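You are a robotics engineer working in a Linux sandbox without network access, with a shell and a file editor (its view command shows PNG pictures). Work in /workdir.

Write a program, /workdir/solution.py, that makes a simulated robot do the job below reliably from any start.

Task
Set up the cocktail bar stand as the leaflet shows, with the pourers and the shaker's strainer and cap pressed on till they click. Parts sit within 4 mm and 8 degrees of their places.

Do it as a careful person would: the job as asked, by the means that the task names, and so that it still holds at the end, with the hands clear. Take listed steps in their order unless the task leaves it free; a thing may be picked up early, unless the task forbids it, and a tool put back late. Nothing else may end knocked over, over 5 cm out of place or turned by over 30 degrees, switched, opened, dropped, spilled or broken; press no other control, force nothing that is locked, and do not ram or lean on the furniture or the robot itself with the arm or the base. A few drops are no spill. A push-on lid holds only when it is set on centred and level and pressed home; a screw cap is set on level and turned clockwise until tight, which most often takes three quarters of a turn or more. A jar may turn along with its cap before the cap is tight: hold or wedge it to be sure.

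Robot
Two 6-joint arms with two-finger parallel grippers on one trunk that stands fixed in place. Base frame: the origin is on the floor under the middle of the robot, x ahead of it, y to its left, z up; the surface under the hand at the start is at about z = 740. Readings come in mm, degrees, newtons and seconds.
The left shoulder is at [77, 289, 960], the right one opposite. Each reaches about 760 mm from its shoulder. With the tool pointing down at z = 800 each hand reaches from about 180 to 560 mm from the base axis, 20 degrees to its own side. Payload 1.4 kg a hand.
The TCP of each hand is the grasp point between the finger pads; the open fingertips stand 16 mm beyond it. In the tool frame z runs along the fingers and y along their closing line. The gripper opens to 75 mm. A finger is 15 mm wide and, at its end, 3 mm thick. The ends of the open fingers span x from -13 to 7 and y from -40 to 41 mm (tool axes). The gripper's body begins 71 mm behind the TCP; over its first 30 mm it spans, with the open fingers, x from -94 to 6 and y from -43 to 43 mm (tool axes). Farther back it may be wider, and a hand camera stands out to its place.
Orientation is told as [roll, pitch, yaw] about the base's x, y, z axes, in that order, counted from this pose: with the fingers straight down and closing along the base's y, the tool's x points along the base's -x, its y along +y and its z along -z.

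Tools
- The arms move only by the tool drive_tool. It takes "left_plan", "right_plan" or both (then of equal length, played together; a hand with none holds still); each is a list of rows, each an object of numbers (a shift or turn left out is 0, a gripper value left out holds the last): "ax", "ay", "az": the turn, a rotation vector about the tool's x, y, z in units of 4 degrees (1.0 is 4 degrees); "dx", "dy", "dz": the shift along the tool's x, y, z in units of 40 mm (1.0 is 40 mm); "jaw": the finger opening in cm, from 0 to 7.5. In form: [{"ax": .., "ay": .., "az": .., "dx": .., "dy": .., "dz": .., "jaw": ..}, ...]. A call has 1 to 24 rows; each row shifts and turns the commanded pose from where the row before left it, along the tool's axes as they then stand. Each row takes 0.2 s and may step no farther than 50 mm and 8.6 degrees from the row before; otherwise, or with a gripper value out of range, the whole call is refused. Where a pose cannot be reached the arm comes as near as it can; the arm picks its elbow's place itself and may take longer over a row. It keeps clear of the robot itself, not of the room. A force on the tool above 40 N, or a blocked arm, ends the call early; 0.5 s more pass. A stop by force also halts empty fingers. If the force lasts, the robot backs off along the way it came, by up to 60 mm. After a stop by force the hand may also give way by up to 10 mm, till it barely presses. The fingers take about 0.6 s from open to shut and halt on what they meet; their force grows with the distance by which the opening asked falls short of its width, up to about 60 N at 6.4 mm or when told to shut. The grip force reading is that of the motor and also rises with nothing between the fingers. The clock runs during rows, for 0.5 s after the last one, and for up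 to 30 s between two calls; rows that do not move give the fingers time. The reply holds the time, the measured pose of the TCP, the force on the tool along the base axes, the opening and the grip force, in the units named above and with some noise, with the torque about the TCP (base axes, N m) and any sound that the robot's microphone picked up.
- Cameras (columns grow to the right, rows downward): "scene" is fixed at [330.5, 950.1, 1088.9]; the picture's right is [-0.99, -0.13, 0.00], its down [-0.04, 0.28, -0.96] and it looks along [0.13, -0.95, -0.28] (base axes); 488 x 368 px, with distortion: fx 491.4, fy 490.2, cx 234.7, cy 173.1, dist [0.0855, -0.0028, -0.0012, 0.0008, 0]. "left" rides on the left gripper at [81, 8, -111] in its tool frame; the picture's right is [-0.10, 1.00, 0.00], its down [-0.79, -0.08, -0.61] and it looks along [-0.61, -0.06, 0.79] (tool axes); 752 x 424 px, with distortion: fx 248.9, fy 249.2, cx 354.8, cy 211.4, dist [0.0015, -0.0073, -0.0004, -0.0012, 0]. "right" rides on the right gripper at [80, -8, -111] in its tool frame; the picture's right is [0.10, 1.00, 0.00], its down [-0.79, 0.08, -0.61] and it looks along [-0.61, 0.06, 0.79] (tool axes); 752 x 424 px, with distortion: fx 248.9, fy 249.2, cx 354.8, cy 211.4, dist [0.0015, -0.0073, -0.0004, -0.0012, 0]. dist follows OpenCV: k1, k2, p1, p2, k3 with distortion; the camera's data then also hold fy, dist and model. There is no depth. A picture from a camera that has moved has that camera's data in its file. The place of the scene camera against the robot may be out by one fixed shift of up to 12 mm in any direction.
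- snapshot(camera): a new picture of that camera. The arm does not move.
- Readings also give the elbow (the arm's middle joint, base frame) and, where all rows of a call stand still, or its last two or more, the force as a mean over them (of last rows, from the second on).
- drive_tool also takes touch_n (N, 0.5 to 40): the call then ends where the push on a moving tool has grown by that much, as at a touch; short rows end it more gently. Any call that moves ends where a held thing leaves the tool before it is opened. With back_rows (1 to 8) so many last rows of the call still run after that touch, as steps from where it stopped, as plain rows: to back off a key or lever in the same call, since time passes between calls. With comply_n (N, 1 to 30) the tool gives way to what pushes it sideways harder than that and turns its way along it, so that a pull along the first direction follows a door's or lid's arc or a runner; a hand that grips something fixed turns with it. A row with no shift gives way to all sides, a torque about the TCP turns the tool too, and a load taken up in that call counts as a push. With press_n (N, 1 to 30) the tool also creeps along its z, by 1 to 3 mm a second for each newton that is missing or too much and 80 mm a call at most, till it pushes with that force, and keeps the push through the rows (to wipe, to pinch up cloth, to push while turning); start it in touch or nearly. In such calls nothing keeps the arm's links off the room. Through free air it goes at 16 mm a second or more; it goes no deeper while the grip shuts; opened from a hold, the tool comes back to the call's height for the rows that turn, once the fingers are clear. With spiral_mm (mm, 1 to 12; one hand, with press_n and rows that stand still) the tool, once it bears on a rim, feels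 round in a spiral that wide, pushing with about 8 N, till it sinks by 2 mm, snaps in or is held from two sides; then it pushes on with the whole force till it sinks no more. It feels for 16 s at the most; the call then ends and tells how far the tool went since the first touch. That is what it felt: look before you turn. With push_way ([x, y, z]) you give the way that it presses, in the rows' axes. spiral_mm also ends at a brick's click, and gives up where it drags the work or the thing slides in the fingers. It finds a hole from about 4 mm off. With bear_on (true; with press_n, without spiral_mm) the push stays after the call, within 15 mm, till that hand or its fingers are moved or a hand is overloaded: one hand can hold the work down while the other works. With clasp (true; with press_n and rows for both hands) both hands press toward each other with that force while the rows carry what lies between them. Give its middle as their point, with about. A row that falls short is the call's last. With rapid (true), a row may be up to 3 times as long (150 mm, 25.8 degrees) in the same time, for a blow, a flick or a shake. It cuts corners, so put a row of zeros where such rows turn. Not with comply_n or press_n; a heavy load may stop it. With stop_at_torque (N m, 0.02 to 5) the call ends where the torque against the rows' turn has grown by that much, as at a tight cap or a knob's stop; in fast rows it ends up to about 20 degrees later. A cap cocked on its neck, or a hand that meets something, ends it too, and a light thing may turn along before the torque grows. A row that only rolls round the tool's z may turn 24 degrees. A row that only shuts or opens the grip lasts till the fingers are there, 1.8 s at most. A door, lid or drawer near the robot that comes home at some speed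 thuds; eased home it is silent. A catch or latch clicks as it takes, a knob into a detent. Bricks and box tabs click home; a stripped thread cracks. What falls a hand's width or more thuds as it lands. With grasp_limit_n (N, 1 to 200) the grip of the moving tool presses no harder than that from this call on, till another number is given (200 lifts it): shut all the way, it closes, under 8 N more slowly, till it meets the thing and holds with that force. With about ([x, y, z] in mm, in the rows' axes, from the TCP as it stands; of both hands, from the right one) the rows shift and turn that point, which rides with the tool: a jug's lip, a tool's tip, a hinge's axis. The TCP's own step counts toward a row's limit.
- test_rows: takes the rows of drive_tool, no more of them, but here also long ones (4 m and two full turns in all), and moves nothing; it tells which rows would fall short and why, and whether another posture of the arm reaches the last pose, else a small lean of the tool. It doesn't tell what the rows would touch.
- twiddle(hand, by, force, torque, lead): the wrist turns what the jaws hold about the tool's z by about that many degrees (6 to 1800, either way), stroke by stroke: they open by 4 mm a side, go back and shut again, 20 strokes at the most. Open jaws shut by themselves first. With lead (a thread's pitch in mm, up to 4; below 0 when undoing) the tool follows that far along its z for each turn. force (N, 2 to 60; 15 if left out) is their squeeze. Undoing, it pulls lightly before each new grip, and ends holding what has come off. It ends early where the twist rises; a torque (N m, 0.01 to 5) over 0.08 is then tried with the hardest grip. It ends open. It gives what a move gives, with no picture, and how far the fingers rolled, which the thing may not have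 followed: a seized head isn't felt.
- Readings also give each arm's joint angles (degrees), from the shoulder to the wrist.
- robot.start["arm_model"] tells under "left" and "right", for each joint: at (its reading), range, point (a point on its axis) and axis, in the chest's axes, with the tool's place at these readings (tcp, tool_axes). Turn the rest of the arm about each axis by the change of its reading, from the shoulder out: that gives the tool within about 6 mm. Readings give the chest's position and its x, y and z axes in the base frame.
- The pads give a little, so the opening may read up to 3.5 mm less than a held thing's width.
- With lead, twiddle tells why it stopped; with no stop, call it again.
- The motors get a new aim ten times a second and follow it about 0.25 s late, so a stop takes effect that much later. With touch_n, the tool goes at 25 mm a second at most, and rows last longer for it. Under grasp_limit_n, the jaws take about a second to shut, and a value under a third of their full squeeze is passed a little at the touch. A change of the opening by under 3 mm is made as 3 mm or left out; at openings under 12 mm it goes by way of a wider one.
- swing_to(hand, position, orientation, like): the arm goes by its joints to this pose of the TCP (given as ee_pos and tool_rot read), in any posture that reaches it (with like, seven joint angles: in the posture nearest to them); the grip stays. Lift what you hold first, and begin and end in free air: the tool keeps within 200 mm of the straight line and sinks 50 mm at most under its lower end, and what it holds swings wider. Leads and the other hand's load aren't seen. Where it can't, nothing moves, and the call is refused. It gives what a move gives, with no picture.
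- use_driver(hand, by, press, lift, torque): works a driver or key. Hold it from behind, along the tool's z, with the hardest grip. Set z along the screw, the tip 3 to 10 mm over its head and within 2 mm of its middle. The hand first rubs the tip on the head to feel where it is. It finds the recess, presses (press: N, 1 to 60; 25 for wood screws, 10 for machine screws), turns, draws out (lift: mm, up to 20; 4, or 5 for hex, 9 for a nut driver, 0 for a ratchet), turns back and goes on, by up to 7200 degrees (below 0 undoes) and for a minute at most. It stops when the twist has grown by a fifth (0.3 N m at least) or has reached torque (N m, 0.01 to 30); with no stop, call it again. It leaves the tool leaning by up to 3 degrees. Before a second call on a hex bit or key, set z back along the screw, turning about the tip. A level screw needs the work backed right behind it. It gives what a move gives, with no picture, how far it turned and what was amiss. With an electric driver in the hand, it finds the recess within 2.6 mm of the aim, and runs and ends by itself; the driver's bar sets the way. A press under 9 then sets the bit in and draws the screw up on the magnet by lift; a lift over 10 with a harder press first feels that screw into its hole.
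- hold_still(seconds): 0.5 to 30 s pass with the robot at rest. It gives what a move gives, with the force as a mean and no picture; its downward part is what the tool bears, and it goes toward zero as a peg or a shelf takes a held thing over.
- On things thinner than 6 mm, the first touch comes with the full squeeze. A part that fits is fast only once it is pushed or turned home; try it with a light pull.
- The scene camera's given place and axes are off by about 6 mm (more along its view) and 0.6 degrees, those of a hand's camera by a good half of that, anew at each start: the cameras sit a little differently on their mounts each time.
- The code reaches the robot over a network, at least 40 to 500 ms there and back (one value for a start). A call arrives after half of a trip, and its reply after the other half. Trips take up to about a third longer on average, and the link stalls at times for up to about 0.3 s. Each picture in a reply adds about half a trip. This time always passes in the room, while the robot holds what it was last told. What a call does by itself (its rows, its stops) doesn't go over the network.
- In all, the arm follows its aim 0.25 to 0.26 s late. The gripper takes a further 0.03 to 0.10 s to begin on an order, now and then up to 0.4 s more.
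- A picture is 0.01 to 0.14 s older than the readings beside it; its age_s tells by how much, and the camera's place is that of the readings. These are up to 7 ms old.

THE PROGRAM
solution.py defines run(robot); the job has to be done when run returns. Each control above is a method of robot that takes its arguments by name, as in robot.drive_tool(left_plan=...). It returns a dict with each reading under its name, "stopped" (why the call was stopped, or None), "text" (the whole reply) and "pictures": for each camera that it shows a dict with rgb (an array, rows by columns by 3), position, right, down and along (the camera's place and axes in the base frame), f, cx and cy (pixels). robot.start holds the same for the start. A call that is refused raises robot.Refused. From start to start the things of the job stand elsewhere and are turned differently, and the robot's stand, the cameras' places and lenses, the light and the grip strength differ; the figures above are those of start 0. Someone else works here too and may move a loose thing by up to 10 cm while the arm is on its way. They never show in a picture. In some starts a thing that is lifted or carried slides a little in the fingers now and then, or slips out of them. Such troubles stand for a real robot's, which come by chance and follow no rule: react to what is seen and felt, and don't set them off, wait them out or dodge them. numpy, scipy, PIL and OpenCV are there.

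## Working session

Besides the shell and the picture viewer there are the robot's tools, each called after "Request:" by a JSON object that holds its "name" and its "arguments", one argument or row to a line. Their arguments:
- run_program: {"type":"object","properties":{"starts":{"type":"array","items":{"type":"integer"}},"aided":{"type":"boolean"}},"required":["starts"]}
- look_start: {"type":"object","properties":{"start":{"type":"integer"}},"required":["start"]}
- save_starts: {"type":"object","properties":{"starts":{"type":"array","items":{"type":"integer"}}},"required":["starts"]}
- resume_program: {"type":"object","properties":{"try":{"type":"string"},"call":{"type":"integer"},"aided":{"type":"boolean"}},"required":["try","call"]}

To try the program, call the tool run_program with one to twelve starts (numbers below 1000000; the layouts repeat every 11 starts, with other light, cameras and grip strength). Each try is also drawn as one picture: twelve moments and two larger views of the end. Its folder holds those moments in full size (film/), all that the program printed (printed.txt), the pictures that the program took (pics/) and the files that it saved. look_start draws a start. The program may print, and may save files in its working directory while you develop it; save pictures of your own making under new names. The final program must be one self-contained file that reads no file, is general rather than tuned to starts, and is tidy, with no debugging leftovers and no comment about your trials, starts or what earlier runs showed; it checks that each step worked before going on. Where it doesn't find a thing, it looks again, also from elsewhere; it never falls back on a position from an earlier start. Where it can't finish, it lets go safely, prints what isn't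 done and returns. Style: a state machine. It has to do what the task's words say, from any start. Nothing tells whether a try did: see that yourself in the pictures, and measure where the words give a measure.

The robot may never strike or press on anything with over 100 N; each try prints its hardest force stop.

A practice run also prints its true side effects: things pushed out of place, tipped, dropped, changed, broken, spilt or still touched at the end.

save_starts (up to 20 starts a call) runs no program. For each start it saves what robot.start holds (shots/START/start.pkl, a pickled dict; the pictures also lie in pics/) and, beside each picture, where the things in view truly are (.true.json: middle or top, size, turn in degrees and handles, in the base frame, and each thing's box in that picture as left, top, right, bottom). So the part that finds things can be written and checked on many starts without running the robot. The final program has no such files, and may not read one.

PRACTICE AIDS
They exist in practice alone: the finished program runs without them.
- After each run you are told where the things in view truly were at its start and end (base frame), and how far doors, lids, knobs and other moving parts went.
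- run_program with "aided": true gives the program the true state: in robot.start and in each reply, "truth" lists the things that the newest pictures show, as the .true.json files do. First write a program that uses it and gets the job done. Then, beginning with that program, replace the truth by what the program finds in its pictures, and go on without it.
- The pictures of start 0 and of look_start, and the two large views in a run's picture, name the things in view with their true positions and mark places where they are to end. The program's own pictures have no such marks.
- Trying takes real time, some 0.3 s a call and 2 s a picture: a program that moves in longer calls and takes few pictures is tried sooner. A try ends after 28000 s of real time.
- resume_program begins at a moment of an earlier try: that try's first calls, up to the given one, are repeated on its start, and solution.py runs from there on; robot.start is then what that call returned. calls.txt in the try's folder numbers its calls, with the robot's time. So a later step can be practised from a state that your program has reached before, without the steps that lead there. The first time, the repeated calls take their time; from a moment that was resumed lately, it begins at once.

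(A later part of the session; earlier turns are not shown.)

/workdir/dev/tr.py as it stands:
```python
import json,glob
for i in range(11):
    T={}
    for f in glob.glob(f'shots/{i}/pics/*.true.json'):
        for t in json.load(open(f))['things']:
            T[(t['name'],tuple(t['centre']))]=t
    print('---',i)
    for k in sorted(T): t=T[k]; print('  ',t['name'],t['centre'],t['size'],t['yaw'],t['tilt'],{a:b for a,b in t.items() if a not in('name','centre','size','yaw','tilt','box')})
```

View /workdir/v/a.jpg

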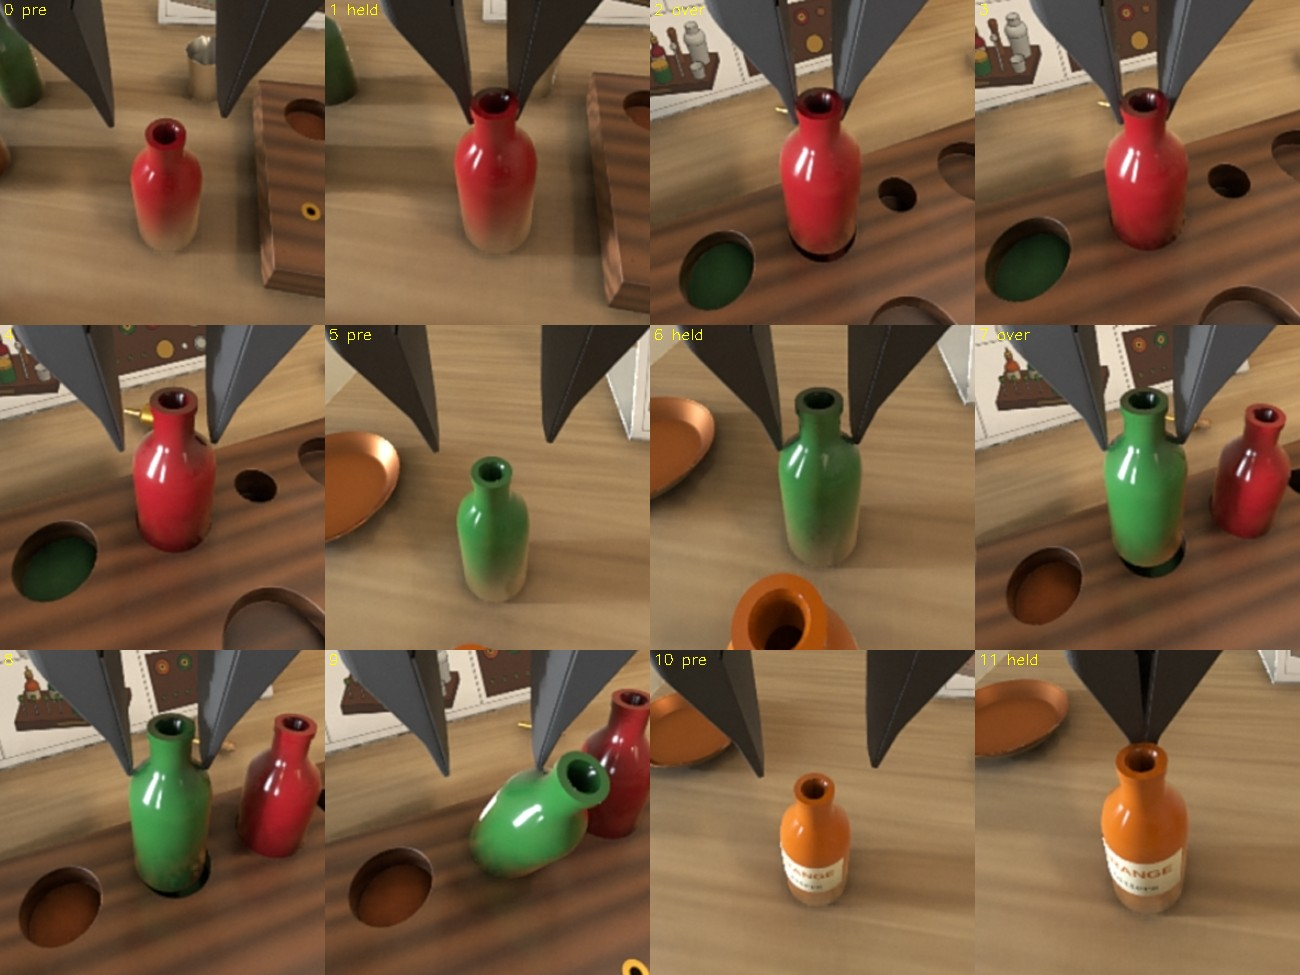

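```bash
cd /workdir; ls; ls dev runs; cat dev/lib1.py
```

```text
dev
pics
runs
shots
solution.py
start0
v
dev:
ba.py
ba_007_start4.pkl
crop.py
du.py
e1.py
e2.py
e3.py
e4.py
e5.py
fitarm.py
fitstand.py
kin0.py
lib0.py
lib1.py
lib2.py
m.py
mont.py
sn.py
st_007_start4.pkl
t.py
tr.py
truecam.py

runs:
002_start1
003_start4
004_start4
005_start4
006_start4
007_start4
008_start4
009_start4
import numpy as np, cv2, time, pickle
from scipy.spatial.transform import Rotation as Rot
np.set_printoptions(precision=2, suppress=True, linewidth=170)
R0 = np.diag([-1., 1., -1.])
def rpy2R(r): return Rot.from_euler('xyz', r, degrees=True).as_matrix() @ R0
def R2rpy(R): return Rot.from_matrix(R @ R0).as_euler('xyz', degrees=True)
UP = np.array([0, 0, 1.])
L1, L2, BEND, L3, OFF = 264., 252.26, np.radians(13.76), 74., np.array([44., 0, 166.3])
def base(side): return np.array([60., 300. if side == 'left' else -300., 960.])
def canon(side, q):
    s = -1 if side == 'left' else 1
    return np.radians([s * q[0], q[1], q[3], q[4], -s * (q[5] - 90), s * q[6]])
def fk(side, t):
    rad = np.array([np.cos(t[0]), np.sin(t[0]), 0]); tan = np.cross(UP, rad)
    way = lambda a: np.sin(a) * rad + np.cos(a) * UP
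    P = t[1] + t[2] + t[3]; d = way(P); n = way(P - np.pi / 2)
    W = base(side) + 20 * rad + L1 * way(t[1]) + L2 * way(t[1] + t[2] - BEND) + L3 * d
    z = np.cos(t[4]) * d + np.sin(t[4]) * tan; y0 = np.cos(t[4]) * tan - np.sin(t[4]) * d
    y = np.cos(t[5]) * y0 + np.sin(t[5]) * n
    R = np.array([np.cross(y, z), y, z]).T
    return W + R @ OFF, R
def ik(side, p, R):
    W = p - R @ OFF - base(side); az = np.arctan2(W[1], W[0])
    rad = np.array([np.cos(az), np.sin(az), 0]); tan = np.cross(UP, rad)
    z = R[:, 2]; a6 = np.arcsin(z @ tan); P = np.arctan2(z @ rad, z[2]) % (2 * np.pi)
    r = W @ rad - 20 - L3 * np.sin(P); h = W[2] - L3 * np.cos(P)
    c = (r * r + h * h - L1 * L1 - L2 * L2) / (2 * L1 * L2)
    if abs(c) > 1: return None
    e = np.arccos(c); q2 = np.arctan2(r, h) - np.arctan2(L2 * np.sin(e), L1 + L2 * c)
    d = np.sin(P) * rad + np.cos(P) * UP; n = -np.cos(P) * rad + np.sin(P) * UP
    y0 = np.cos(a6) * tan - np.sin(a6) * d
    return np.array([az, q2, e + BEND, P - q2 - e - BEND, a6, np.arctan2(R[:, 1] @ n, R[:, 1] @ y0)])
LO = np.radians([-148, -88, 2, -88, -88, -118]); HI = np.radians([148, 118, 175, 88, 88, 118])
def ok(t, m=3): return t is not None and np.all(t > LO + np.radians(m)) and np.all(t < HI - np.radians(m))
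LOG = []
class Arm:
    def __init__(s, robot, side):
        s.robot, s.side = robot, side
        s.take(robot.start)
        s.cp, s.cR = s.p.copy(), s.R.copy()
    def take(s, r):
        s.r = r
        s.p = np.array(r[s.side + '_ee_pos'], float); s.R = rpy2R(r[s.side + '_tool_rot']); s.q = canon(s.side, r[s.side + '_joint angles'])
        s.F = np.array(r[s.side + '_contact_force']); s.w = r[s.side + '_width']
    def play(s, poses, jaw=None, **kw):
        rows = []; qs = []
        for p, R in poses:
            d = s.cR.T @ (p - s.cp) / 40; a = Rot.from_matrix(s.cR.T @ R).as_rotvec(degrees=True) / 4
            rows.append({k: float(v) for k, v in zip(('dx', 'dy', 'dz', 'ax', 'ay', 'az'), [*d, *a])})
            if jaw is not None: rows[-1]['jaw'] = jaw / 10
            s.cp, s.cR = np.array(p, float), R; qs.append(ik(s.side, s.cp, R))
        t = time.time()
        while rows:
            r = s.robot.drive_tool(**{s.side + '_plan': rows[:24]}, **kw); rows = rows[24:]
            if r['stopped']: print('STOP', r['stopped']); break
        s.take(r); s.cq = qs[-1]
        LOG.append(dict(kind='move', side=s.side, cmd=qs, kw=kw, wall=time.time() - t, r=r))
        return r
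    def go(s, p, R, jaw=None, step=45, hold=0, **kw):
        p = np.array(p, float); rv = Rot.from_matrix(s.cR.T @ R).as_rotvec()
        if not ok(ik(s.side, p, R)): print('unreachable', p, R2rpy(R)); return None
        n = int(max(1, np.ceil(np.linalg.norm(p - s.cp) / step), np.ceil(np.degrees(np.linalg.norm(rv)) / 8)))
        return s.play([(s.cp + (p - s.cp) * k / n, s.cR @ Rot.from_rotvec(rv * k / n).as_matrix()) for k in list(range(1, n + 1)) + [n] * hold], jaw, **kw)
    def goq(s, qs, **kw): return s.play([fk(s.side, q) for q in qs], **kw)
    def snap(s, cam=None, tag=''):
        r = s.robot.snapshot(camera=cam or s.side)
        LOG.append(dict(kind='snap', side=s.side, cam=cam or s.side, q=s.q, p=s.p, R=s.R, w=s.w, cq=getattr(s, 'cq', None), r=r, tag=tag))
        return r
def save(): pickle.dump(LOG, open('log.pkl', 'wb'))
def Rz(a): return Rot.from_euler('z', a, degrees=True).as_matrix()
def jgo(A, t, jaw=None, speed=6):
    t0 = ik(A.side, A.cp, A.cR); n = max(1, int(np.ceil(np.degrees(np.abs(t - t0).sum()) / speed)))
    return A.goq([t0 + (t - t0) * min(k / n, 1) for k in range(1, n + 2)], jaw=jaw)
```

```bash
cd /workdir; cat dev/lib2.py; cat dev/e5.py; cat dev/du.py; cat dev/sn.py
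```

```text
CAL = {'left': ([0.12, -1.74, 1.25, 0.18, -0.07, 2.37], [0., 0.09, -0.05, 0.51, 0.79, 0.24]), 'right': ([-0.61, 0.07, 0.04, 1.38, 0.39, 1.83], [0., 0.08, -0.08, 0.86, -1.1, 0.24])}
STAND = np.array([445.9, 152.1, 772.]), Rz(.2)
HOLE = dict(orange=(36, 122.8), green=(36, 58.6), red=(36, -5.6), muddler=(38, -59.8), tin=(34, -119.8), jar=(-38, -23.5), jigger=(-42, -125.8), p1=(-39.8, 136.7), p2=(-39.8, 102.6), p3=(-39.8, 68.4), p4=(-39.8, 34.2), stirrer=(-39.8, -77.9))
def hole(n): return STAND[0] + STAND[1] @ [*HOLE[n], 0]
def levers(side, q):
    def pot(t):
        p, R = fk(side, t)
        e = L1 * np.cos(t[1]); f = e + L2 * np.cos(t[1] + t[2] - BEND); c = (p + R @ [-38, 0, -120])[2] - 960
        return 9.81e-3 * (1.2 * e * .5 + 1.0 * (e + f) / 2 + .45 * f + 1.2 * c)
    return np.array([-(pot(q + 1e-4 * d) - pot(q)) / 1e-4 for d in np.eye(6)])
def dq(side, q): return np.radians(CAL[side][0] + np.array(CAL[side][1]) * levers(side, q))
def true(A):
    q = ik(A.side, A.p, A.R); return fk(A.side, q + dq(A.side, q))
def qfor(A, p, R):
    q = ik(A.side, np.array(p, float), R); assert ok(q), ('unreachable', p, q); return q - dq(A.side, q)
def tool(yaw, lean): return Rz(yaw) @ rpy2R([0, -lean, 0])
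def rep(A, tag):
    r = A.r; p, R = true(A)
    ex = {k: v for k, v in r.items() if not any(w in k for w in ('ee_pos', 'tool_rot', 'contact_force', 'wrist_torque', 'width', 'joint angles', 'elbow', 'chest', 'truth', 'text', 'pictures', 'clock', 'allow', 'gripper_force')) and v and "mean" not in k}
    print('%-9s' % tag, r['clock'], p.round(1), R2rpy(R).round(1), 'F', A.F, 'w', A.w, r[A.side + '_gripper_force'], ex)
def sync(A):
    q = A.q.copy(); p, R = fk(A.side, q)
    r = A.robot.swing_to(hand=A.side, position=p.tolist(), orientation=R2rpy(R).tolist(), like=A.r[A.side + '_joint angles'])
    A.take(r); A.cp, A.cR = p, R
def dither(A, q0, amp=1.2, n=10):
    A.goq([q0 + np.radians(amp * (1 - k / n) * (1, 1, -1, -1)[k % 4]) * np.array([.5, -1, 1, .8, .8, .6]) for k in range(n + 1)])
def fine(A, p, R, tip=np.zeros(3), tol=1., n=4, amp=1.2):
    p = np.array(p, float); c = p.copy()
    for k in range(n):
        dither(A, qfor(A, c, R), amp); tp, tR = true(A); e = p + R @ tip - tp - tR @ tip
        print('   fine', e)
        if np.hypot(*e[:2]) < tol and abs(e[2]) < 4: break
        c += .6 * e
def tgo(A, p, R, **kw): return A.go(*fk(A.side, qfor(A, p, R)), **kw)
def truth(A, name):
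    A.snap(); r = A.snap('scene')
    print('TRUTH', [(t['name'], t['centre'], t['tilt'], t['yaw'], t['foot_top_z']) for t in LOG[-2]['r']['truth'] + r['truth'] if name in t['name']][:4])
def press(A, rows=2, **kw):
    way = (true(A)[1].T @ [0, 0, -1.]).tolist(); t = time.time()
    r = A.robot.drive_tool(**{A.side + '_plan': [dict(dx=0.)] * rows}, push_way=way, **kw); A.take(r)
    LOG.append(dict(kind='press', side=A.side, kw=kw, r=r)); rep(A, 'press %.1fs' % (time.time() - t))
def grip(A, jaw, **kw):
    r = A.robot.drive_tool(**{A.side + '_plan': [dict(jaw=jaw / 10)]}, **kw); A.take(r); rep(A, 'grip')
def pick(A, p, R, jaw, up=60):
    p = np.array(p, float)
    jgo(A, qfor(A, p + [0, 0, up], R), jaw=jaw, speed=9); fine(A, p + [0, 0, 35], R, tol=1.5, n=2); A.snap(tag='pre')
    e = p + [0, 0, 35] - true(A)[0]
    tgo(A, p, R, step=10, hold=1); rep(A, 'down')
    for k in range(3):
        e = p - true(A)[0]
        if np.abs(e).max() < 1.5: break
        A.go(A.cp + .8 * e, A.cR); rep(A, 'adj')
    grip(A, 0); A.snap(tag='held'); g = true(A)
    A.go(A.cp + [0, 0, up], A.cR, step=15); rep(A, 'up')
    return g
def run(robot):
    A = Arm(robot, 'left')
    for name, c, off, lean in (('red', [405, 371], [0, 0], 10), ('green', [507, 527], [2.5, 0], 15), ('orange', [427, 520], [0, 3.5], 10)):
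        R = tool(15, lean); g = pick(A, [*c, 826], R, 50, up=75)
        tip = g[1].T @ (np.array([*c, 740]) - g[0]); print('tip', tip)
        R = Rz(-30) @ g[1]; h = hole(name) + [*off, 0]
        if name != 'red': jgo(A, qfor(A, h + [-20, 90, 60] - R @ tip, R))
        jgo(A, qfor(A, h + [0, 0, 40] - R @ tip, R)); fine(A, h + [0, 0, 12] - R @ tip, R, tip); A.snap(tag='over')
        press(A, press_n=10, spiral_mm=5); print(A.r['text'].split('\n')[-4:]); p, Rt = true(A); print('  tip-hole', p + Rt @ tip - hole(name))
        truth(A, name)
        grip(A, 40); truth(A, name)
        r = robot.drive_tool(left_plan=[dict(dz=-.5)] * 3); A.take(r); rep(A, 'back'); sync(A); rep(A, 'sync')
    save()
import sys; sys.path.insert(0,'/workdir/dev')
from lib1 import *
def snaps(run):
    L=pickle.load(open(f'/workdir/runs/{run}/log.pkl','rb'))
    S=[l for l in L if l['kind']=='snap']
    for s in S:
        s['pic']=c=s['r']['pictures'][s['cam']]
        s['Rc']=Rot.from_matrix(np.array([c['right'],c['down'],c['along']]).T).as_matrix(); s['pc']=np.array(c['position'],float)
    return S
def proj(c,R,p,X):
    Y=(X-p)@R; z=np.maximum(Y[...,2],1); x=Y[...,0]/z; y=Y[...,1]/z; r2=np.minimum(x*x+y*y,4); k1,k2,p1,p2,k3=c['dist']
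    g=1+k1*r2+k2*r2*r2
    return np.stack([c['f']*(x*g+2*p1*x*y+p2*(r2+2*x*x))+c['cx'],c['fy']*(y*g+p1*(r2+2*y*y)+2*p2*x*y)+c['cy']],-1)
def rays(c,u):
    K=np.array([[c['f'],0,c['cx']],[0,c['fy'],c['cy']],[0,0,1]])
    v=cv2.undistortPointsIter(np.asarray(u,float).reshape(-1,1,2),K,np.array(c['dist'],float),None,None,(3,30,1e-9)).reshape(-1,2)
    return np.c_[v,np.ones(len(v))]
def samp(im,u):
    sh=u.shape[:-1]; u=u.reshape(sh[0],-1,2).astype(np.float32)
    return cv2.remap(im,u[...,0],u[...,1],cv2.INTER_CUBIC).reshape(*sh,-1)
def ortho(c,R,p,z,x0,x1,y0,y1,k):
    X,Y=np.meshgrid(np.arange(x1,x0,-1/k),np.arange(y1,y0,-1/k),indexing='ij')
    return samp(c['rgb'],proj(c,R,p,np.stack([X,Y,X*0+z],-1)))
def show(name,im): cv2.imwrite(f'/workdir/v/{name}.png',np.ascontiguousarray(np.clip(im,0,255).astype(np.uint8)[...,::-1]))
def grid(ims,cols):
    H=max(i.shape[0] for i in ims);W=max(i.shape[1] for i in ims)
    ims=[np.pad(i,((0,H-i.shape[0]),(0,W-i.shape[1]),(0,0))) for i in ims]
    while len(ims)%cols: ims.append(np.zeros_like(ims[0]))
    return np.vstack([np.hstack(ims[i:i+cols]) for i in range(0,len(ims),cols)])
def jac(side,q):
    p,R=fk(side,q);J=[]
    for d in np.eye(6):
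        p2,R2=fk(side,q+1e-5*d);J.append(np.r_[(p2-p)/1e-5/1000,Rot.from_matrix(R2@R.T).as_rotvec()/1e-5])
    return np.array(J).T
def mount(side):
    sg=1 if side=='left' else -1
    r=np.array([-.0985*sg,.9951,0]);a=np.array([-.6089,-.0597*sg,.791]);return Rot.from_matrix(np.array([r,np.cross(a,r),a]).T).as_matrix(),np.array([80.3,7.6*sg,-110.4])
from du import *
# sn.py run cols scale x0 y0 x1 y1 [indices]  (upright picture)
S=[s for s in snaps(sys.argv[1]) if s['cam']!='scene'];cols=int(sys.argv[2]);k=float(sys.argv[3]);x0,y0,x1,y1=map(int,sys.argv[4:8])
I=[int(a) for a in sys.argv[8:]] or range(len(S));ims=[]
for i in I:
    im=cv2.resize(S[i]['pic']['rgb'][::-1,::-1][y0:y1,x0:x1],None,fx=k,fy=k,interpolation=cv2.INTER_CUBIC).copy()
    cv2.putText(im,f"{i} {S[i]['tag']}",(3,14),0,.5,(255,255,0));ims.append(im)
cv2.imwrite('/workdir/v/a.jpg',grid(ims,cols)[...,::-1],[1,90])
```

```bash
cd /workdir; cat runs/009_start4/printed.txt | cut -c1-220 | head -90; python3 dev/tr.py | head -60
```

```text
   fine [ 0.81 -0.57  0.4 ]
down      6.6 [408.1 372.9 834.5] [ -0.1 -10.8  15. ] F [ 0.5 -0.3  1.6] w 50.0 0.0 {}
adj       7.4 [405.  371.7 828. ] [ -0.1 -10.7  15. ] F [-1.2 -0.6  1.3] w 50.0 0.0 {}
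adj       8.2 [406.4 372.1 826.8] [ -0.2 -11.   15. ] F [-0.2 -0.4  1.3] w 50.0 0.0 {}
grip      9.8 [414.7 373.3 833.1] [ -0.3 -13.2  15. ] F [-1.2 -0.4  7.4] w 17.4 56.7 {'left_mean force': [-0.07, -0.14, 6.64], 'right_mean force': [0.09, -0.13, -0.05]}
up        11.6 [401.1 370.9 879.8] [-0.1 -9.  15. ] F [-0.3 -0.4 -2.7] w 17.4 55.9 {}
tip [30.9   0.76 88.36]
   fine [ 1.04 -1.47 -0.46]
   fine [ 1.7  -0.94  0.28]
   fine [ 0.73 -0.47  2.74]
press 23.4s 44.0 [490.1 147.4 849.4] [ -0.9 -17.1 -14.6] F [-2.  -0.4  5.7] w 17.4 55.3 {'left_mean force': [-0.67, 0.52, 6.74], 'right_mean force': [-0.02, -0.01, -0.03], 'the left tool went since the first touch': [-2.
["left joints allow a turn about the tool's z of: [130.0, -110.0]", 'the left tool went since the first touch: [-2.4, 1.5, 0.8]', 'chest position: [-0.2, 0.0, 960.1]', 'chest axes: [[1.0, 0.0, 0.0001], [0.0, 1.0, 0.0], [
  tip-hole [  4.51   1.11 -16.14]
TRUTH [('red bitters bottle', [485.0, 144.0, 804.0], 1, 54.0, [756.0, 852.0]), ('red bitters bottle', [485.0, 144.0, 804.0], 1, 54.0, [756.0, 852.0])]
grip      45.4 [486.3 149.9 840.2] [ -0.7 -15.5 -14.7] F [ 0.8 -1.   2.7] w 40.3 0.6 {'left_mean force': [-1.01, -0.56, 3.0], 'right_mean force': [0.15, 0.06, -0.42]}
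TRUTH [('red bitters bottle', [486.0, 144.0, 803.0], 0, 54.0, [756.0, 851.0]), ('red bitters bottle', [486.0, 144.0, 803.0], 0, 54.0, [756.0, 851.0])]
back      47.0 [463.4 157.9 875.3] [ -0.6 -12.4 -14.7] F [-0.2  0.5 -1.1] w 40.3 0.0 {}
sync      47.8 [460.9 158.1 874.8] [ -0.5 -11.9 -14.7] F [ 1.  -0.6  0.6] w 40.3 0.0 {}
   fine [ 2.11  0.1  -2.68]
   fine [-1.08 -1.21 -4.23]
down      59.2 [508.6 528.8 839.8] [  0.4 -16.1  15.1] F [ 0.1 -0.1  1.3] w 50.4 0.1 {}
adj       60.1 [504.8 527.3 828.5] [  0.3 -15.6  15.2] F [0.5 0.1 1.6] w 50.4 0.1 {}
adj       60.9 [506.7 527.3 824.7] [  0.3 -15.9  15.1] F [-1.4 -0.1  1. ] w 50.4 0.0 {}
grip      62.4 [506.7 527.5 823.9] [  0.4 -15.8  15.1] F [-3.5 -1.9  2.7] w 33.0 55.9 {'left_mean force': [-2.54, -1.42, 1.53], 'right_mean force': [-0.07, 0.08, -0.22]}
up        64.2 [506.3 526.8 877.6] [  0.1 -14.5  15.2] F [-2.2 -0.9 -2.7] w 33.0 56.2 {}
tip [22.68 -1.12 80.73]
   fine [ 4.62 -1.3   2.78]
   fine [-0.41 -0.12 -0.17]
press 18.3s 95.5 [486.6 214.7 854.8] [ -0.3 -17.4 -14.7] F [-5.5 -0.8  5.6] w 32.8 55.0 {'left_mean force': [-1.64, 0.24, 7.17], 'right_mean force': [0.01, -0.07, -0.04], 'the left tool went since the first touch': [-1.6
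["left joints allow a turn about the tool's z of: [120.0, -120.0]", 'the left tool went since the first touch: [-1.6, 1.0, 0.0]', 'chest position: [-0.2, -0.1, 960.1]', 'chest axes: [[1.0, 0.0, 0.0001], [0.0, 1.0, 0.0001
  tip-hole [ 6.94  1.68 -1.03]
TRUTH [('green bitters bottle', [487.0, 210.0, 819.0], 2, 82.0, [770.0, 868.0]), ('green bitters bottle', [487.0, 210.0, 819.0], 2, 82.0, [770.0, 867.0])]
grip      96.9 [485.8 218.2 843.2] [ -0.5 -16.2 -14.7] F [-2.1  0.   0.9] w 40.3 0.0 {'left_mean force': [-3.68, -0.91, 3.0], 'right_mean force': [0.18, 0.15, -0.18]}
TRUTH [('green bitters bottle', [470.0, 202.0, 808.0], 27, 83.0, [754.0, 863.0]), ('green bitters bottle', [470.0, 202.0, 808.0], 27, 83.0, [754.0, 863.0])]
back      98.4 [469.2 221.9 883.2] [ -0.3 -15.2 -14.7] F [ 0.6 -0.3 -0.4] w 40.3 0.0 {}
sync      99.3 [466.2 221.  882.8] [ -0.5 -14.5 -14.8] F [0.3 0.3 0.4] w 40.3 0.1 {}
   fine [ 2.73 -0.19 -1.21]
   fine [-0.47 -0.22 -2.38]
down      109.5 [429.9 521.9 838.3] [  0.5 -11.   14.9] F [-0.1  0.4  0.9] w 50.4 0.1 {}
adj       110.3 [426.2 520.3 827.9] [  0.4 -10.7  14.9] F [-0.2 -0.6  1.9] w 50.4 0.0 {}
adj       111.1 [428.1 520.7 826.5] [  0.5 -11.   14.9] F [ 0.1 -0.3  1.1] w 50.4 0.1 {}
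grip      112.6 [435.  524.8 829.4] [  1.2 -13.1  14.7] F [1.  1.1 2.9] w 0.0 43.6 {'left_mean force': [0.57, 0.02, 3.17], 'right_mean force': [0.08, 0.4, -0.01]}
up        114.3 [423.3 517.3 875.8] [ 0.1 -9.2 14.8] F [ 0.3 -0.2 -1.6] w 0.0 42.9 {}
tip [28.99 -4.33 85.01]
   fine [ 2.49 -0.39  0.27]
   fine [-3.27 -0.1  -4.19]
   fine [ 0.71 -0.69  1.71]
press 8.3s 139.8 [495.4 279.  801.6] [  1.3 -14.2 -15.2] F [-0.5 -0.3  1.4] w 0.0 43.1 {'left_mean force': [-0.09, 0.01, 1.33], 'right_mean force': [0.04, 0.04, 0.03]}
['right_elbow: [107.1, -318.8, 1222.0]', "left joints allow a turn about the tool's z of: [110.0, -130.0]", 'chest position: [-0.1, 0.0, 960.1]', 'chest axes: [[1.0, 0.0, 0.0], [0.0, 1.0, 0.0], [0.0, 0.0, 1.0]]']
  tip-hole [  6.41   3.61 -60.03]
TRUTH [('orange bitters bottle', [425.0, 521.0, 787.0], 0, -100.0, [740.0, 835.0]), ('orange bitters bottle', [425.0, 521.0, 787.0], 0, -100.0, [740.0, 835.0])]
grip      141.2 [495.7 278.7 801.4] [  1.4 -14.3 -15.3] F [-0.2 -0.4  0.6] w 39.9 0.1 {'left_mean force': [0.41, -0.3, 1.45], 'right_mean force': [0.06, 0.0, 0.01]}
TRUTH [('orange bitters bottle', [425.0, 521.0, 787.0], 0, -100.0, [740.0, 835.0]), ('orange bitters bottle', [425.0, 521.0, 787.0], 0, -100.0, [740.0, 835.0])]
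back      142.8 [478.7 279.6 840.2] [  1.1 -13.  -15.2] F [ 0.8 -0.2 -2.3] w 39.9 0.1 {}
sync      143.6 [476.2 279.5 840. ] [  1.1 -12.4 -15.2] F [0.5 0.7 0.3] w 39.9 0.1 {}
--- 0
   brass pourer [326.0, -425.0, 750.0] [20.0, 20.0, 45.0] 27.0 90 {'foot_top_z': [740.0, 760.0]}
   brass pourer [598.0, -91.0, 750.0] [20.0, 20.0, 45.0] 14.0 90 {'foot_top_z': [740.0, 760.0]}
   brass pourer [606.0, -220.0, 750.0] [20.0, 20.0, 45.0] 13.0 90 {'foot_top_z': [740.0, 760.0]}
   green bitters bottle [265.0, 479.0, 787.0] [40.0, 40.0, 95.0] -162.0 0 {'foot_top_z': [740.0, 835.0]}
   olive jar [594.0, 233.0, 774.0] [48.0, 48.0, 68.0] 100.0 0 {'foot_top_z': [740.0, 808.0]}
   olive pick [472.0, -324.0, 789.0] [14.0, 14.0, 91.0] -73.0 2 {'foot_top_z': [744.0, 835.0]}
   olive pick [481.0, -163.0, 789.0] [14.0, 14.0, 91.0] -73.0 2 {'foot_top_z': [744.0, 835.0]}
   olive pick [485.0, -366.0, 789.0] [14.0, 14.0, 91.0] -73.0 2 {'foot_top_z': [744.0, 835.0]}
   olive pick [491.0, -207.0, 789.0] [14.0, 14.0, 91.0] -73.0 2 {'foot_top_z': [744.0, 835.0]}
   orange bitters bottle [461.0, 346.0, 787.0] [40.0, 40.0, 95.0] -37.0 0 {'foot_top_z': [740.0, 835.0]}
   red bitters bottle [371.0, 356.0, 787.0] [40.0, 40.0, 95.0] 24.0 0 {'foot_top_z': [740.0, 835.0]}
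   shaker strainer [209.0, -222.0, 762.0] [61.0, 61.0, 45.0] -150.0 0 {'foot_top_z': [740.0, 785.0]}
   shaker tin [331.0, -191.0, 790.0] [55.0, 54.0, 100.0] -64.0 0 {'foot_top_z': [740.0, 840.0]}
   steel jigger [465.0, 442.0, 765.0] [42.0, 41.0, 50.0] 160.0 0 {'foot_top_z': [740.0, 790.0]}
   steel stirrer [512.0, -265.0, 819.0] [17.0, 17.0, 149.0] -73.0 2 {'foot_top_z': [744.0, 893.0]}
   wooden muddler [530.0, -330.0, 815.0] [24.0, 24.0, 142.0] -73.0 0 {'foot_top_z': [744.0, 886.0]}
--- 1
   brass pourer [335.0, -60.0, 750.0] [20.0, 20.0, 45.0] -72.0 90 {'foot_top_z': [740.0, 760.0]}
   brass pourer [400.0, -304.0, 750.0] [20.0, 20.0, 45.0] -77.0 90 {'foot_top_z': [740.0, 760.0]}
   brass pourer [578.0, -320.0, 750.0] [20.0, 20.0, 45.0] 100.0 90 {'foot_top_z': [740.0, 760.0]}
   green bitters bottle [374.0, 217.0, 787.0] [40.0, 40.0, 95.0] 161.0 0 {'foot_top_z': [740.0, 835.0]}
   olive jar [516.0, 254.0, 774.0] [48.0, 48.0, 68.0] 45.0 0 {'foot_top_z': [740.0, 808.0]}
   olive pick [451.0, -431.0, 789.0] [14.0, 14.0, 91.0] -94.0 2 {'foot_top_z': [744.0, 835.0]}
   olive pick [455.0, -387.0, 789.0] [14.0, 14.0, 91.0] -94.0 2 {'foot_top_z': [744.0, 835.0]}
   olive pick [515.0, -285.0, 789.0] [14.0, 14.0, 91.0] -94.0 2 {'foot_top_z': [744.0, 835.0]}
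   olive pick [521.0, -240.0, 789.0] [14.0, 14.0, 91.0] -95.0 2 {'foot_top_z': [744.0, 835.0]}
   orange bitters bottle [596.0, 350.0, 787.0] [40.0, 40.0, 95.0] -60.0 0 {'foot_top_z': [740.0, 835.0]}
   red bitters bottle [352.0, 320.0, 787.0] [40.0, 40.0, 95.0] 128.0 0 {'foot_top_z': [740.0, 835.0]}
   shaker strainer [233.0, -419.0, 762.0] [61.0, 61.0, 45.0] 171.0 0 {'foot_top_z': [740.0, 785.0]}
   shaker tin [267.0, -246.0, 790.0] [55.0, 54.0, 100.0] -172.0 0 {'foot_top_z': [740.0, 840.0]}
   steel jigger [330.0, 135.0, 765.0] [42.0, 41.0, 50.0] 160.0 0 {'foot_top_z': [740.0, 790.0]}
   steel stirrer [514.0, -347.0, 819.0] [17.0, 17.0, 149.0] -94.0 2 {'foot_top_z': [744.0, 893.0]}
   wooden muddler [506.0, -414.0, 815.0] [24.0, 24.0, 142.0] -94.0 0 {'foot_top_z': [744.0, 886.0]}
--- 2
   brass pourer [344.0, -106.0, 750.0] [20.0, 20.0, 45.0] 7.0 90 {'foot_top_z': [740.0, 760.0]}
   brass pourer [460.0, -450.0, 750.0] [20.0, 20.0, 45.0] -95.0 90 {'foot_top_z': [740.0, 760.0]}
   brass pourer [608.0, -44.0, 750.0] [20.0, 20.0, 45.0] -24.0 90 {'foot_top_z': [740.0, 760.0]}
   green bitters bottle [360.0, 241.0, 787.0] [40.0, 40.0, 95.0] 96.0 0 {'foot_top_z': [740.0, 835.0]}
   olive jar [287.0, 53.0, 774.0] [48.0, 48.0, 68.0] 136.0 0 {'foot_top_z': [740.0, 808.0]}
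   olive pick [515.0, -480.0, 789.0] [14.0, 14.0, 91.0] -93.0 2 {'foot_top_z': [744.0, 835.0]}
   olive pick [518.0, -436.0, 789.0] [14.0, 14.0, 91.0] -93.0 2 {'foot_top_z': [744.0, 835.0]}
   olive pick [575.0, -332.0, 789.0] [14.0, 14.0, 91.0] -93.0 2 {'foot_top_z': [744.0, 835.0]}
   olive pick [580.0, -287.0, 789.0] [14.0, 14.0, 91.0] -93.0 2 {'foot_top_z': [744.0, 835.0]}
   orange bitters bottle [666.0, 161.0, 787.0] [40.0, 40.0, 95.0] -50.0 0 {'foot_top_z': [740.0, 835.0]}
   red bitters bottle [492.0, 320.0, 787.0] [40.0, 40.0, 95.0] -82.0 0 {'foot_top_z': [740.0, 835.0]}
   shaker strainer [288.0, -212.0, 762.0] [61.0, 61.0, 45.0] 37.0 0 {'foot_top_z': [740.0, 785.0]}
   shaker tin [717.0, -386.0, 790.0] [55.0, 54.0, 100.0] 153.0 0 {'foot_top_z': [740.0, 840.0]}
   steel jigger [614.0, 237.0, 765.0] [42.0, 41.0, 50.0] 87.0 0 {'foot_top_z': [740.0, 790.0]}
   steel stirrer [575.0, -394.0, 819.0] [17.0, 17.0, 149.0] -93.0 2 {'foot_top_z': [744.0, 893.0]}
   wooden muddler [570.0, -461.0, 815.0] [24.0, 24.0, 142.0] -93.0 0 {'foot_top_z': [744.0, 886.0]}
--- 3
   brass pourer [327.0, -151.0, 750.0] [20.0, 20.0, 45.0] 180.0 90 {'foot_top_z': [740.0, 760.0]}
   brass pourer [557.0, -98.0, 750.0] [20.0, 20.0, 45.0] -24.0 90 {'foot_top_z': [740.0, 760.0]}
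   brass pourer [619.0, -443.0, 750.0] [20.0, 20.0, 45.0] -124.0 90 {'foot_top_z': [740.0, 760.0]}
   green bitters bottle [200.0, 181.0, 787.0] [40.0, 40.0, 95.0] -129.0 0 {'foot_top_z': [740.0, 835.0]}
   olive jar [287.0, -44.0, 774.0] [48.0, 48.0, 68.0] -32.0 0 {'foot_top_z': [740.0, 808.0]}
   olive pick [437.0, -410.0, 789.0] [14.0, 14.0, 91.0] -100.0 2 {'foot_top_z': [744.0, 835.0]}
   olive pick [445.0, -367.0, 789.0] [14.0, 14.0, 91.0] -100.0 2 {'foot_top_z': [744.0, 835.0]}
   olive pick [514.0, -271.0, 789.0] [14.0, 14.0, 91.0] -100.0 2 {'foot_top_z': [744.0, 835.0]}Traceback (most recent call last):
  File "/workdir/dev/tr.py", line 8, in <module>
    for k in sorted(T): t=T[k]; print('  ',t['name'],t['centre'],t['size'],t['yaw'],t['tilt'],{a:b for a,b in t.items() if a not in('name','centre','size','yaw','tilt','box')})
                                ~~~~~^^^^^^^^^^^^^^^^^^^^^^^^^^^^^^^^^^^^^^^^^^^^^^^^^^^^^^^^^^^^^^^^^^^^^^^^^^^^^^^^^^^^^^^^^^^^^^^^^^^^^^^^^^^^^^^^^^^^^^^^^^^^^^^^^^^^^^^^^^^
BrokenPipeError: [Errno 32] Broken pipe
```

View /workdir/start0/pics/000_scene.png

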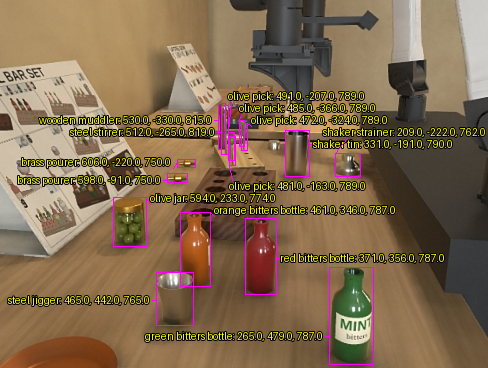

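```bash
cd /workdir; ls v | head -80; ls runs/009_start4 runs/009_start4/film; ls start0 start0/pics; python3 dev/tr.py 2>/dev/null | sed -n 52,200p | cut -c1-75 | awk '{printf "%s %s %s %s %s %s | ", $1,$2,$3,$4,$5,$6} /---/{print ""}' | cut -c1-1100
```

```text
a.jpg
a.png
b.jpg
b.png
lefts.png
rights.png
scenes.png
runs/009_start4:
calls.txt
film
film.png
log.pkl
pics
printed.txt
solution.py

runs/009_start4/film:
00_0s.png
01_16s.png
02_44s.png
03_46s.png
04_57s.png
05_69s.png
06_95s.png
07_97s.png
08_111s.png
09_127s.png
10_140s.png
11_144s.png
start0:
pics

start0/pics:
000_left.json
000_left.png
000_right.json
000_right.png
000_scene.json
000_scene.png
--- 3     | 
brass pourer [327.0, -151.0, 750.0] [20.0, | brass pourer [557.0, -98.0, 750.0] [20.0, | brass pourer [619.0, -443.0, 750.0] [20.0, | green bitters bottle [200.0, 181.0, 787.0] | olive jar [287.0, -44.0, 774.0] [48.0, | olive pick [437.0, -410.0, 789.0] [14.0, | olive pick [445.0, -367.0, 789.0] [14.0, | olive pick [514.0, -271.0, 789.0] [14.0, | olive pick [524.0, -226.0, 789.0] [14.0, | orange bitters bottle [393.0, 351.0, 787.0] | red bitters bottle [560.0, 339.0, 787.0] | shaker strainer [649.0, -310.0, 762.0] [61.0, | shaker tin [244.0, -221.0, 790.0] [55.0, | steel jigger [392.0, 291.0, 765.0] [42.0, | steel stirrer [507.0, -332.0, 819.0] [17.0, | wooden muddler [493.0, -398.0, 815.0] [24.0, | --- 4     | 
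brass pourer [308.0, 95.0, 750.0] [20.0, | brass pourer [385.0, -39.0, 750.0] [20.0, | brass pourer [606.0, 120.0, 750.0] [20.0, | green bitters bottle [507.0, 527.0, 787.0] | olive jar [325.0, 481.0, 774.0] [48.0, | olive pick [460.0, -291.0, 789.0] [14.0, | olive pick [462.0, -247.0, 789.0] [14.0, | olive pick [519.0, -143.0, 789.0] [14.0, | olive pick [523.0, -98.0, 789.0] [14.0, | orange bitters bottle [427.0, 520.0, 787.0] | red bitters bottle [405.0, 371.0, 787.0] | shaker strainer [600.0, -115.0, 762.0] [61.0, | shaker tin [204.0, -236.0, 790.0] [55.0, | steel jigger [536.0, 354.0, 765.0] [42.0, | steel stirrer [519.0, -205.0, 819.0] [17.0, | wooden muddler [514.0, -272.0, 815.0] [24.0, | --- 5     | 
brass pourer [452.0, -334.0, 750.0] [20.0, | brass pourer [496.0, -228.0, 750.0] [20.0, | brass pourer [501.0, -54.0, 750.0] [20.0, | green bitters bottle [617.0, 310.0, 787.0] | olive jar [352.0, 392.0, 774.0] [48.0, | olive pick [540.0, -225.0, 789.0] [14.0, | olive pick [541.0, -269.0, 789.0] [14.0, | olive pick [589.0, -117.0, 789.0] [14.0, | olive pick [590.0, -71.0, 789.0] [14.0, | orange bitters bottle [570.0, 417.0, 787.0] | red bitters bottle [245.0, 432.0, 787.0] | shaker strainer [378.0, -61.0, 762.0] [61.0, | shaker tin [336.0, 29.0, 790.0] [55.0, | steel jigger [341.0, 123.0, 765.0] [42.0, | steel stirrer [594.0, -179.0, 819.0] [17.0, | wooden muddler [594.0, -246.0, 815.0] [24.0, | --- 6     | 
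brass pourer [344.0, -313.0, 750.0] [20.0, | brass pourer [631.0, -46.0, 750.0] [20.0, | brass pourer [663.0, -291.0, 750.0] [20.0, | green bitters bottle [720.0, 388.0, 787.0] | olive jar [429.0, 548.0, 774.0] [48.0, | olive pick [528.0, -338.0, 789.0] [14.0, | olive pick [535.0, -381.0, 789.0] [14.0, | olive pick [558.0, -179.0, 789.0] [14.0, | olive pick [562.0, -225.0, 789.0] [14.0, | orange bitters bottle [416.0, 266.0, 787.0] | red bitters bottle [473.0, 367.0, 787.0] | shaker strainer [417.0, -173.0, 762.0] [61.0, | shaker tin [290.0, -429.0, 790.0] [55.0, | steel jigger [580.0, 309.0, 765.0] [42.0, | steel stirrer [576.0, -285.0, 819.0] [17.0, | wooden muddler [584.0, -352.0, 815.0] [24.0, | --- 7     | 
brass pourer [380.0, -357.0, 750.0] [20.0, | brass pourer [463.0, -415.0, 750.0] [20.0, | brass pourer [657.0, -378.0, 750.0] [20.0, | green bitters bottle [454.0, 409.0, 787.0] | olive jar [300.0, 66.0, 774.0] [48.0, | olive pick [575.0, -347.0, 789.0] [14.0, | olive pick [579.0, -303.0, 789.0] [14.0, | olive pick [639.0, -201.0, 789.0] [14.0, | olive pick [646.0, -156.0, 789.0] [14.0, | orange bitters bottle [357.0, -38.0, 787.0] | red bitters bottle [493.0, 290.0, 787.0] | shaker strainer [366.0, -191.0, 762.0] [61.0, | shaker tin [638.0, 0.0, 790.0] [55.0, | steel jigger [316.0, 365.0, 765.0] [42.0, | steel stirrer [638.0, -264.0, 819.0] [17.0, | wooden muddler [630.0, -330.0, 815.0] [24.0, | --- 8     | 
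brass pourer [389.0, -45.0, 750.0] [20.0, | brass pourer [639.0, -311.0, 750.0] [20.0, | brass pourer [650.0, 41.0, 750.0] [20.0, | green bitters bottle [340.0, 333.0, 787.0] | olive jar [346.0, 524.0, 774.0] [48.0, | olive pick [502.0, -329.0, 789.0] [14.0, | olive pick [507.0, -285.0, 789.0] [14.0, | olive pick [573.0, -187.0, 789.0] [14.0, | olive pick [582.0, -142.0, 789.0] [14.0, | orange bitters bottle [317.0, 124.0, 787.0] | red bitters bottle [671.0, 410.0, 787.0] | shaker strainer [423.0, -369.0, 762.0] [61.0, | shaker tin [650.0, 128.0, 790.0] [55.0, | steel jigger [487.0, 485.0, 765.0] [42.0, | steel stirrer [568.0, -249.0, 819.0] [17.0, | wooden muddler [557.0, -315.0, 815.0] [24.0, | --- 9     | 
brass pourer [368.0, -77.0, 750.0] [20.0, | brass pourer [394.0, -21.0, 750.0] [20.0, | brass pourer [608.0, -51.0, 750.0] [20.0, | green bitters bottle [372.0, 318.0, 787.0] | olive jar [327.0, 443.0, 774.0] [48.0, | olive pick [587.0, -285.0, 789.0] [14.0, | olive pick [588.0, -329.0, 789.0] [14.0, | olive pick [637.0, -177.0, 789.0] [14.0, | olive pick [639.0, -132.0, 789.0] [14.0, | orange bitters bottle [453.0, 463.0, 787.0] | red bitters bottle [335.0, 91.0, 787.0] | shaker strainer [285.0, -243.0, 762.0] [61.0, | shaker tin [458.0, -116.0, 790.0] [55.0, | steel jigger [487.0, 373.0, 765.0] [42.0, | steel stirrer [642.0, -239.0, 819.0] [17.0, | wooden muddler [641.0, -306.0, 815.0] [24.0, | --- 10     | 
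brass pourer [408.0, 54.0, 750.0] [20.0, | brass pourer [702.0, -257.0, 750.0] [20.0, | green bitters bottle [438.0, 485.0, 787.0] | olive jar [533.0, 385.0, 774.0] [48.0, | olive pick [559.0, -325.0, 789.0] [14.0, | olive pick [562.0, -281.0, 789.0] [14.0, | olive pick [620.0, -178.0, 789.0] [14.0, | olive pick [626.0, -133.0, 789.0] [14.0, | orange bitters bottle [367.0, 387.0, 787.0] | red bitters bottle [378.0, 200.0, 787.0] | shaker cap [488.0, -348.0, 752.0] [36.0, | shaker strainer [381.0, -124.0, 762.0] [61.0, | shaker tin [409.0, -2.0, 790.0] [55.0, | steel jigger [612.0, 431.0, 765.0] [42.0, | steel stirrer [620.0, -240.0, 819.0] [17.0, | wooden muddler [613.0, -307.0, 815.0] [24.0, | 
```

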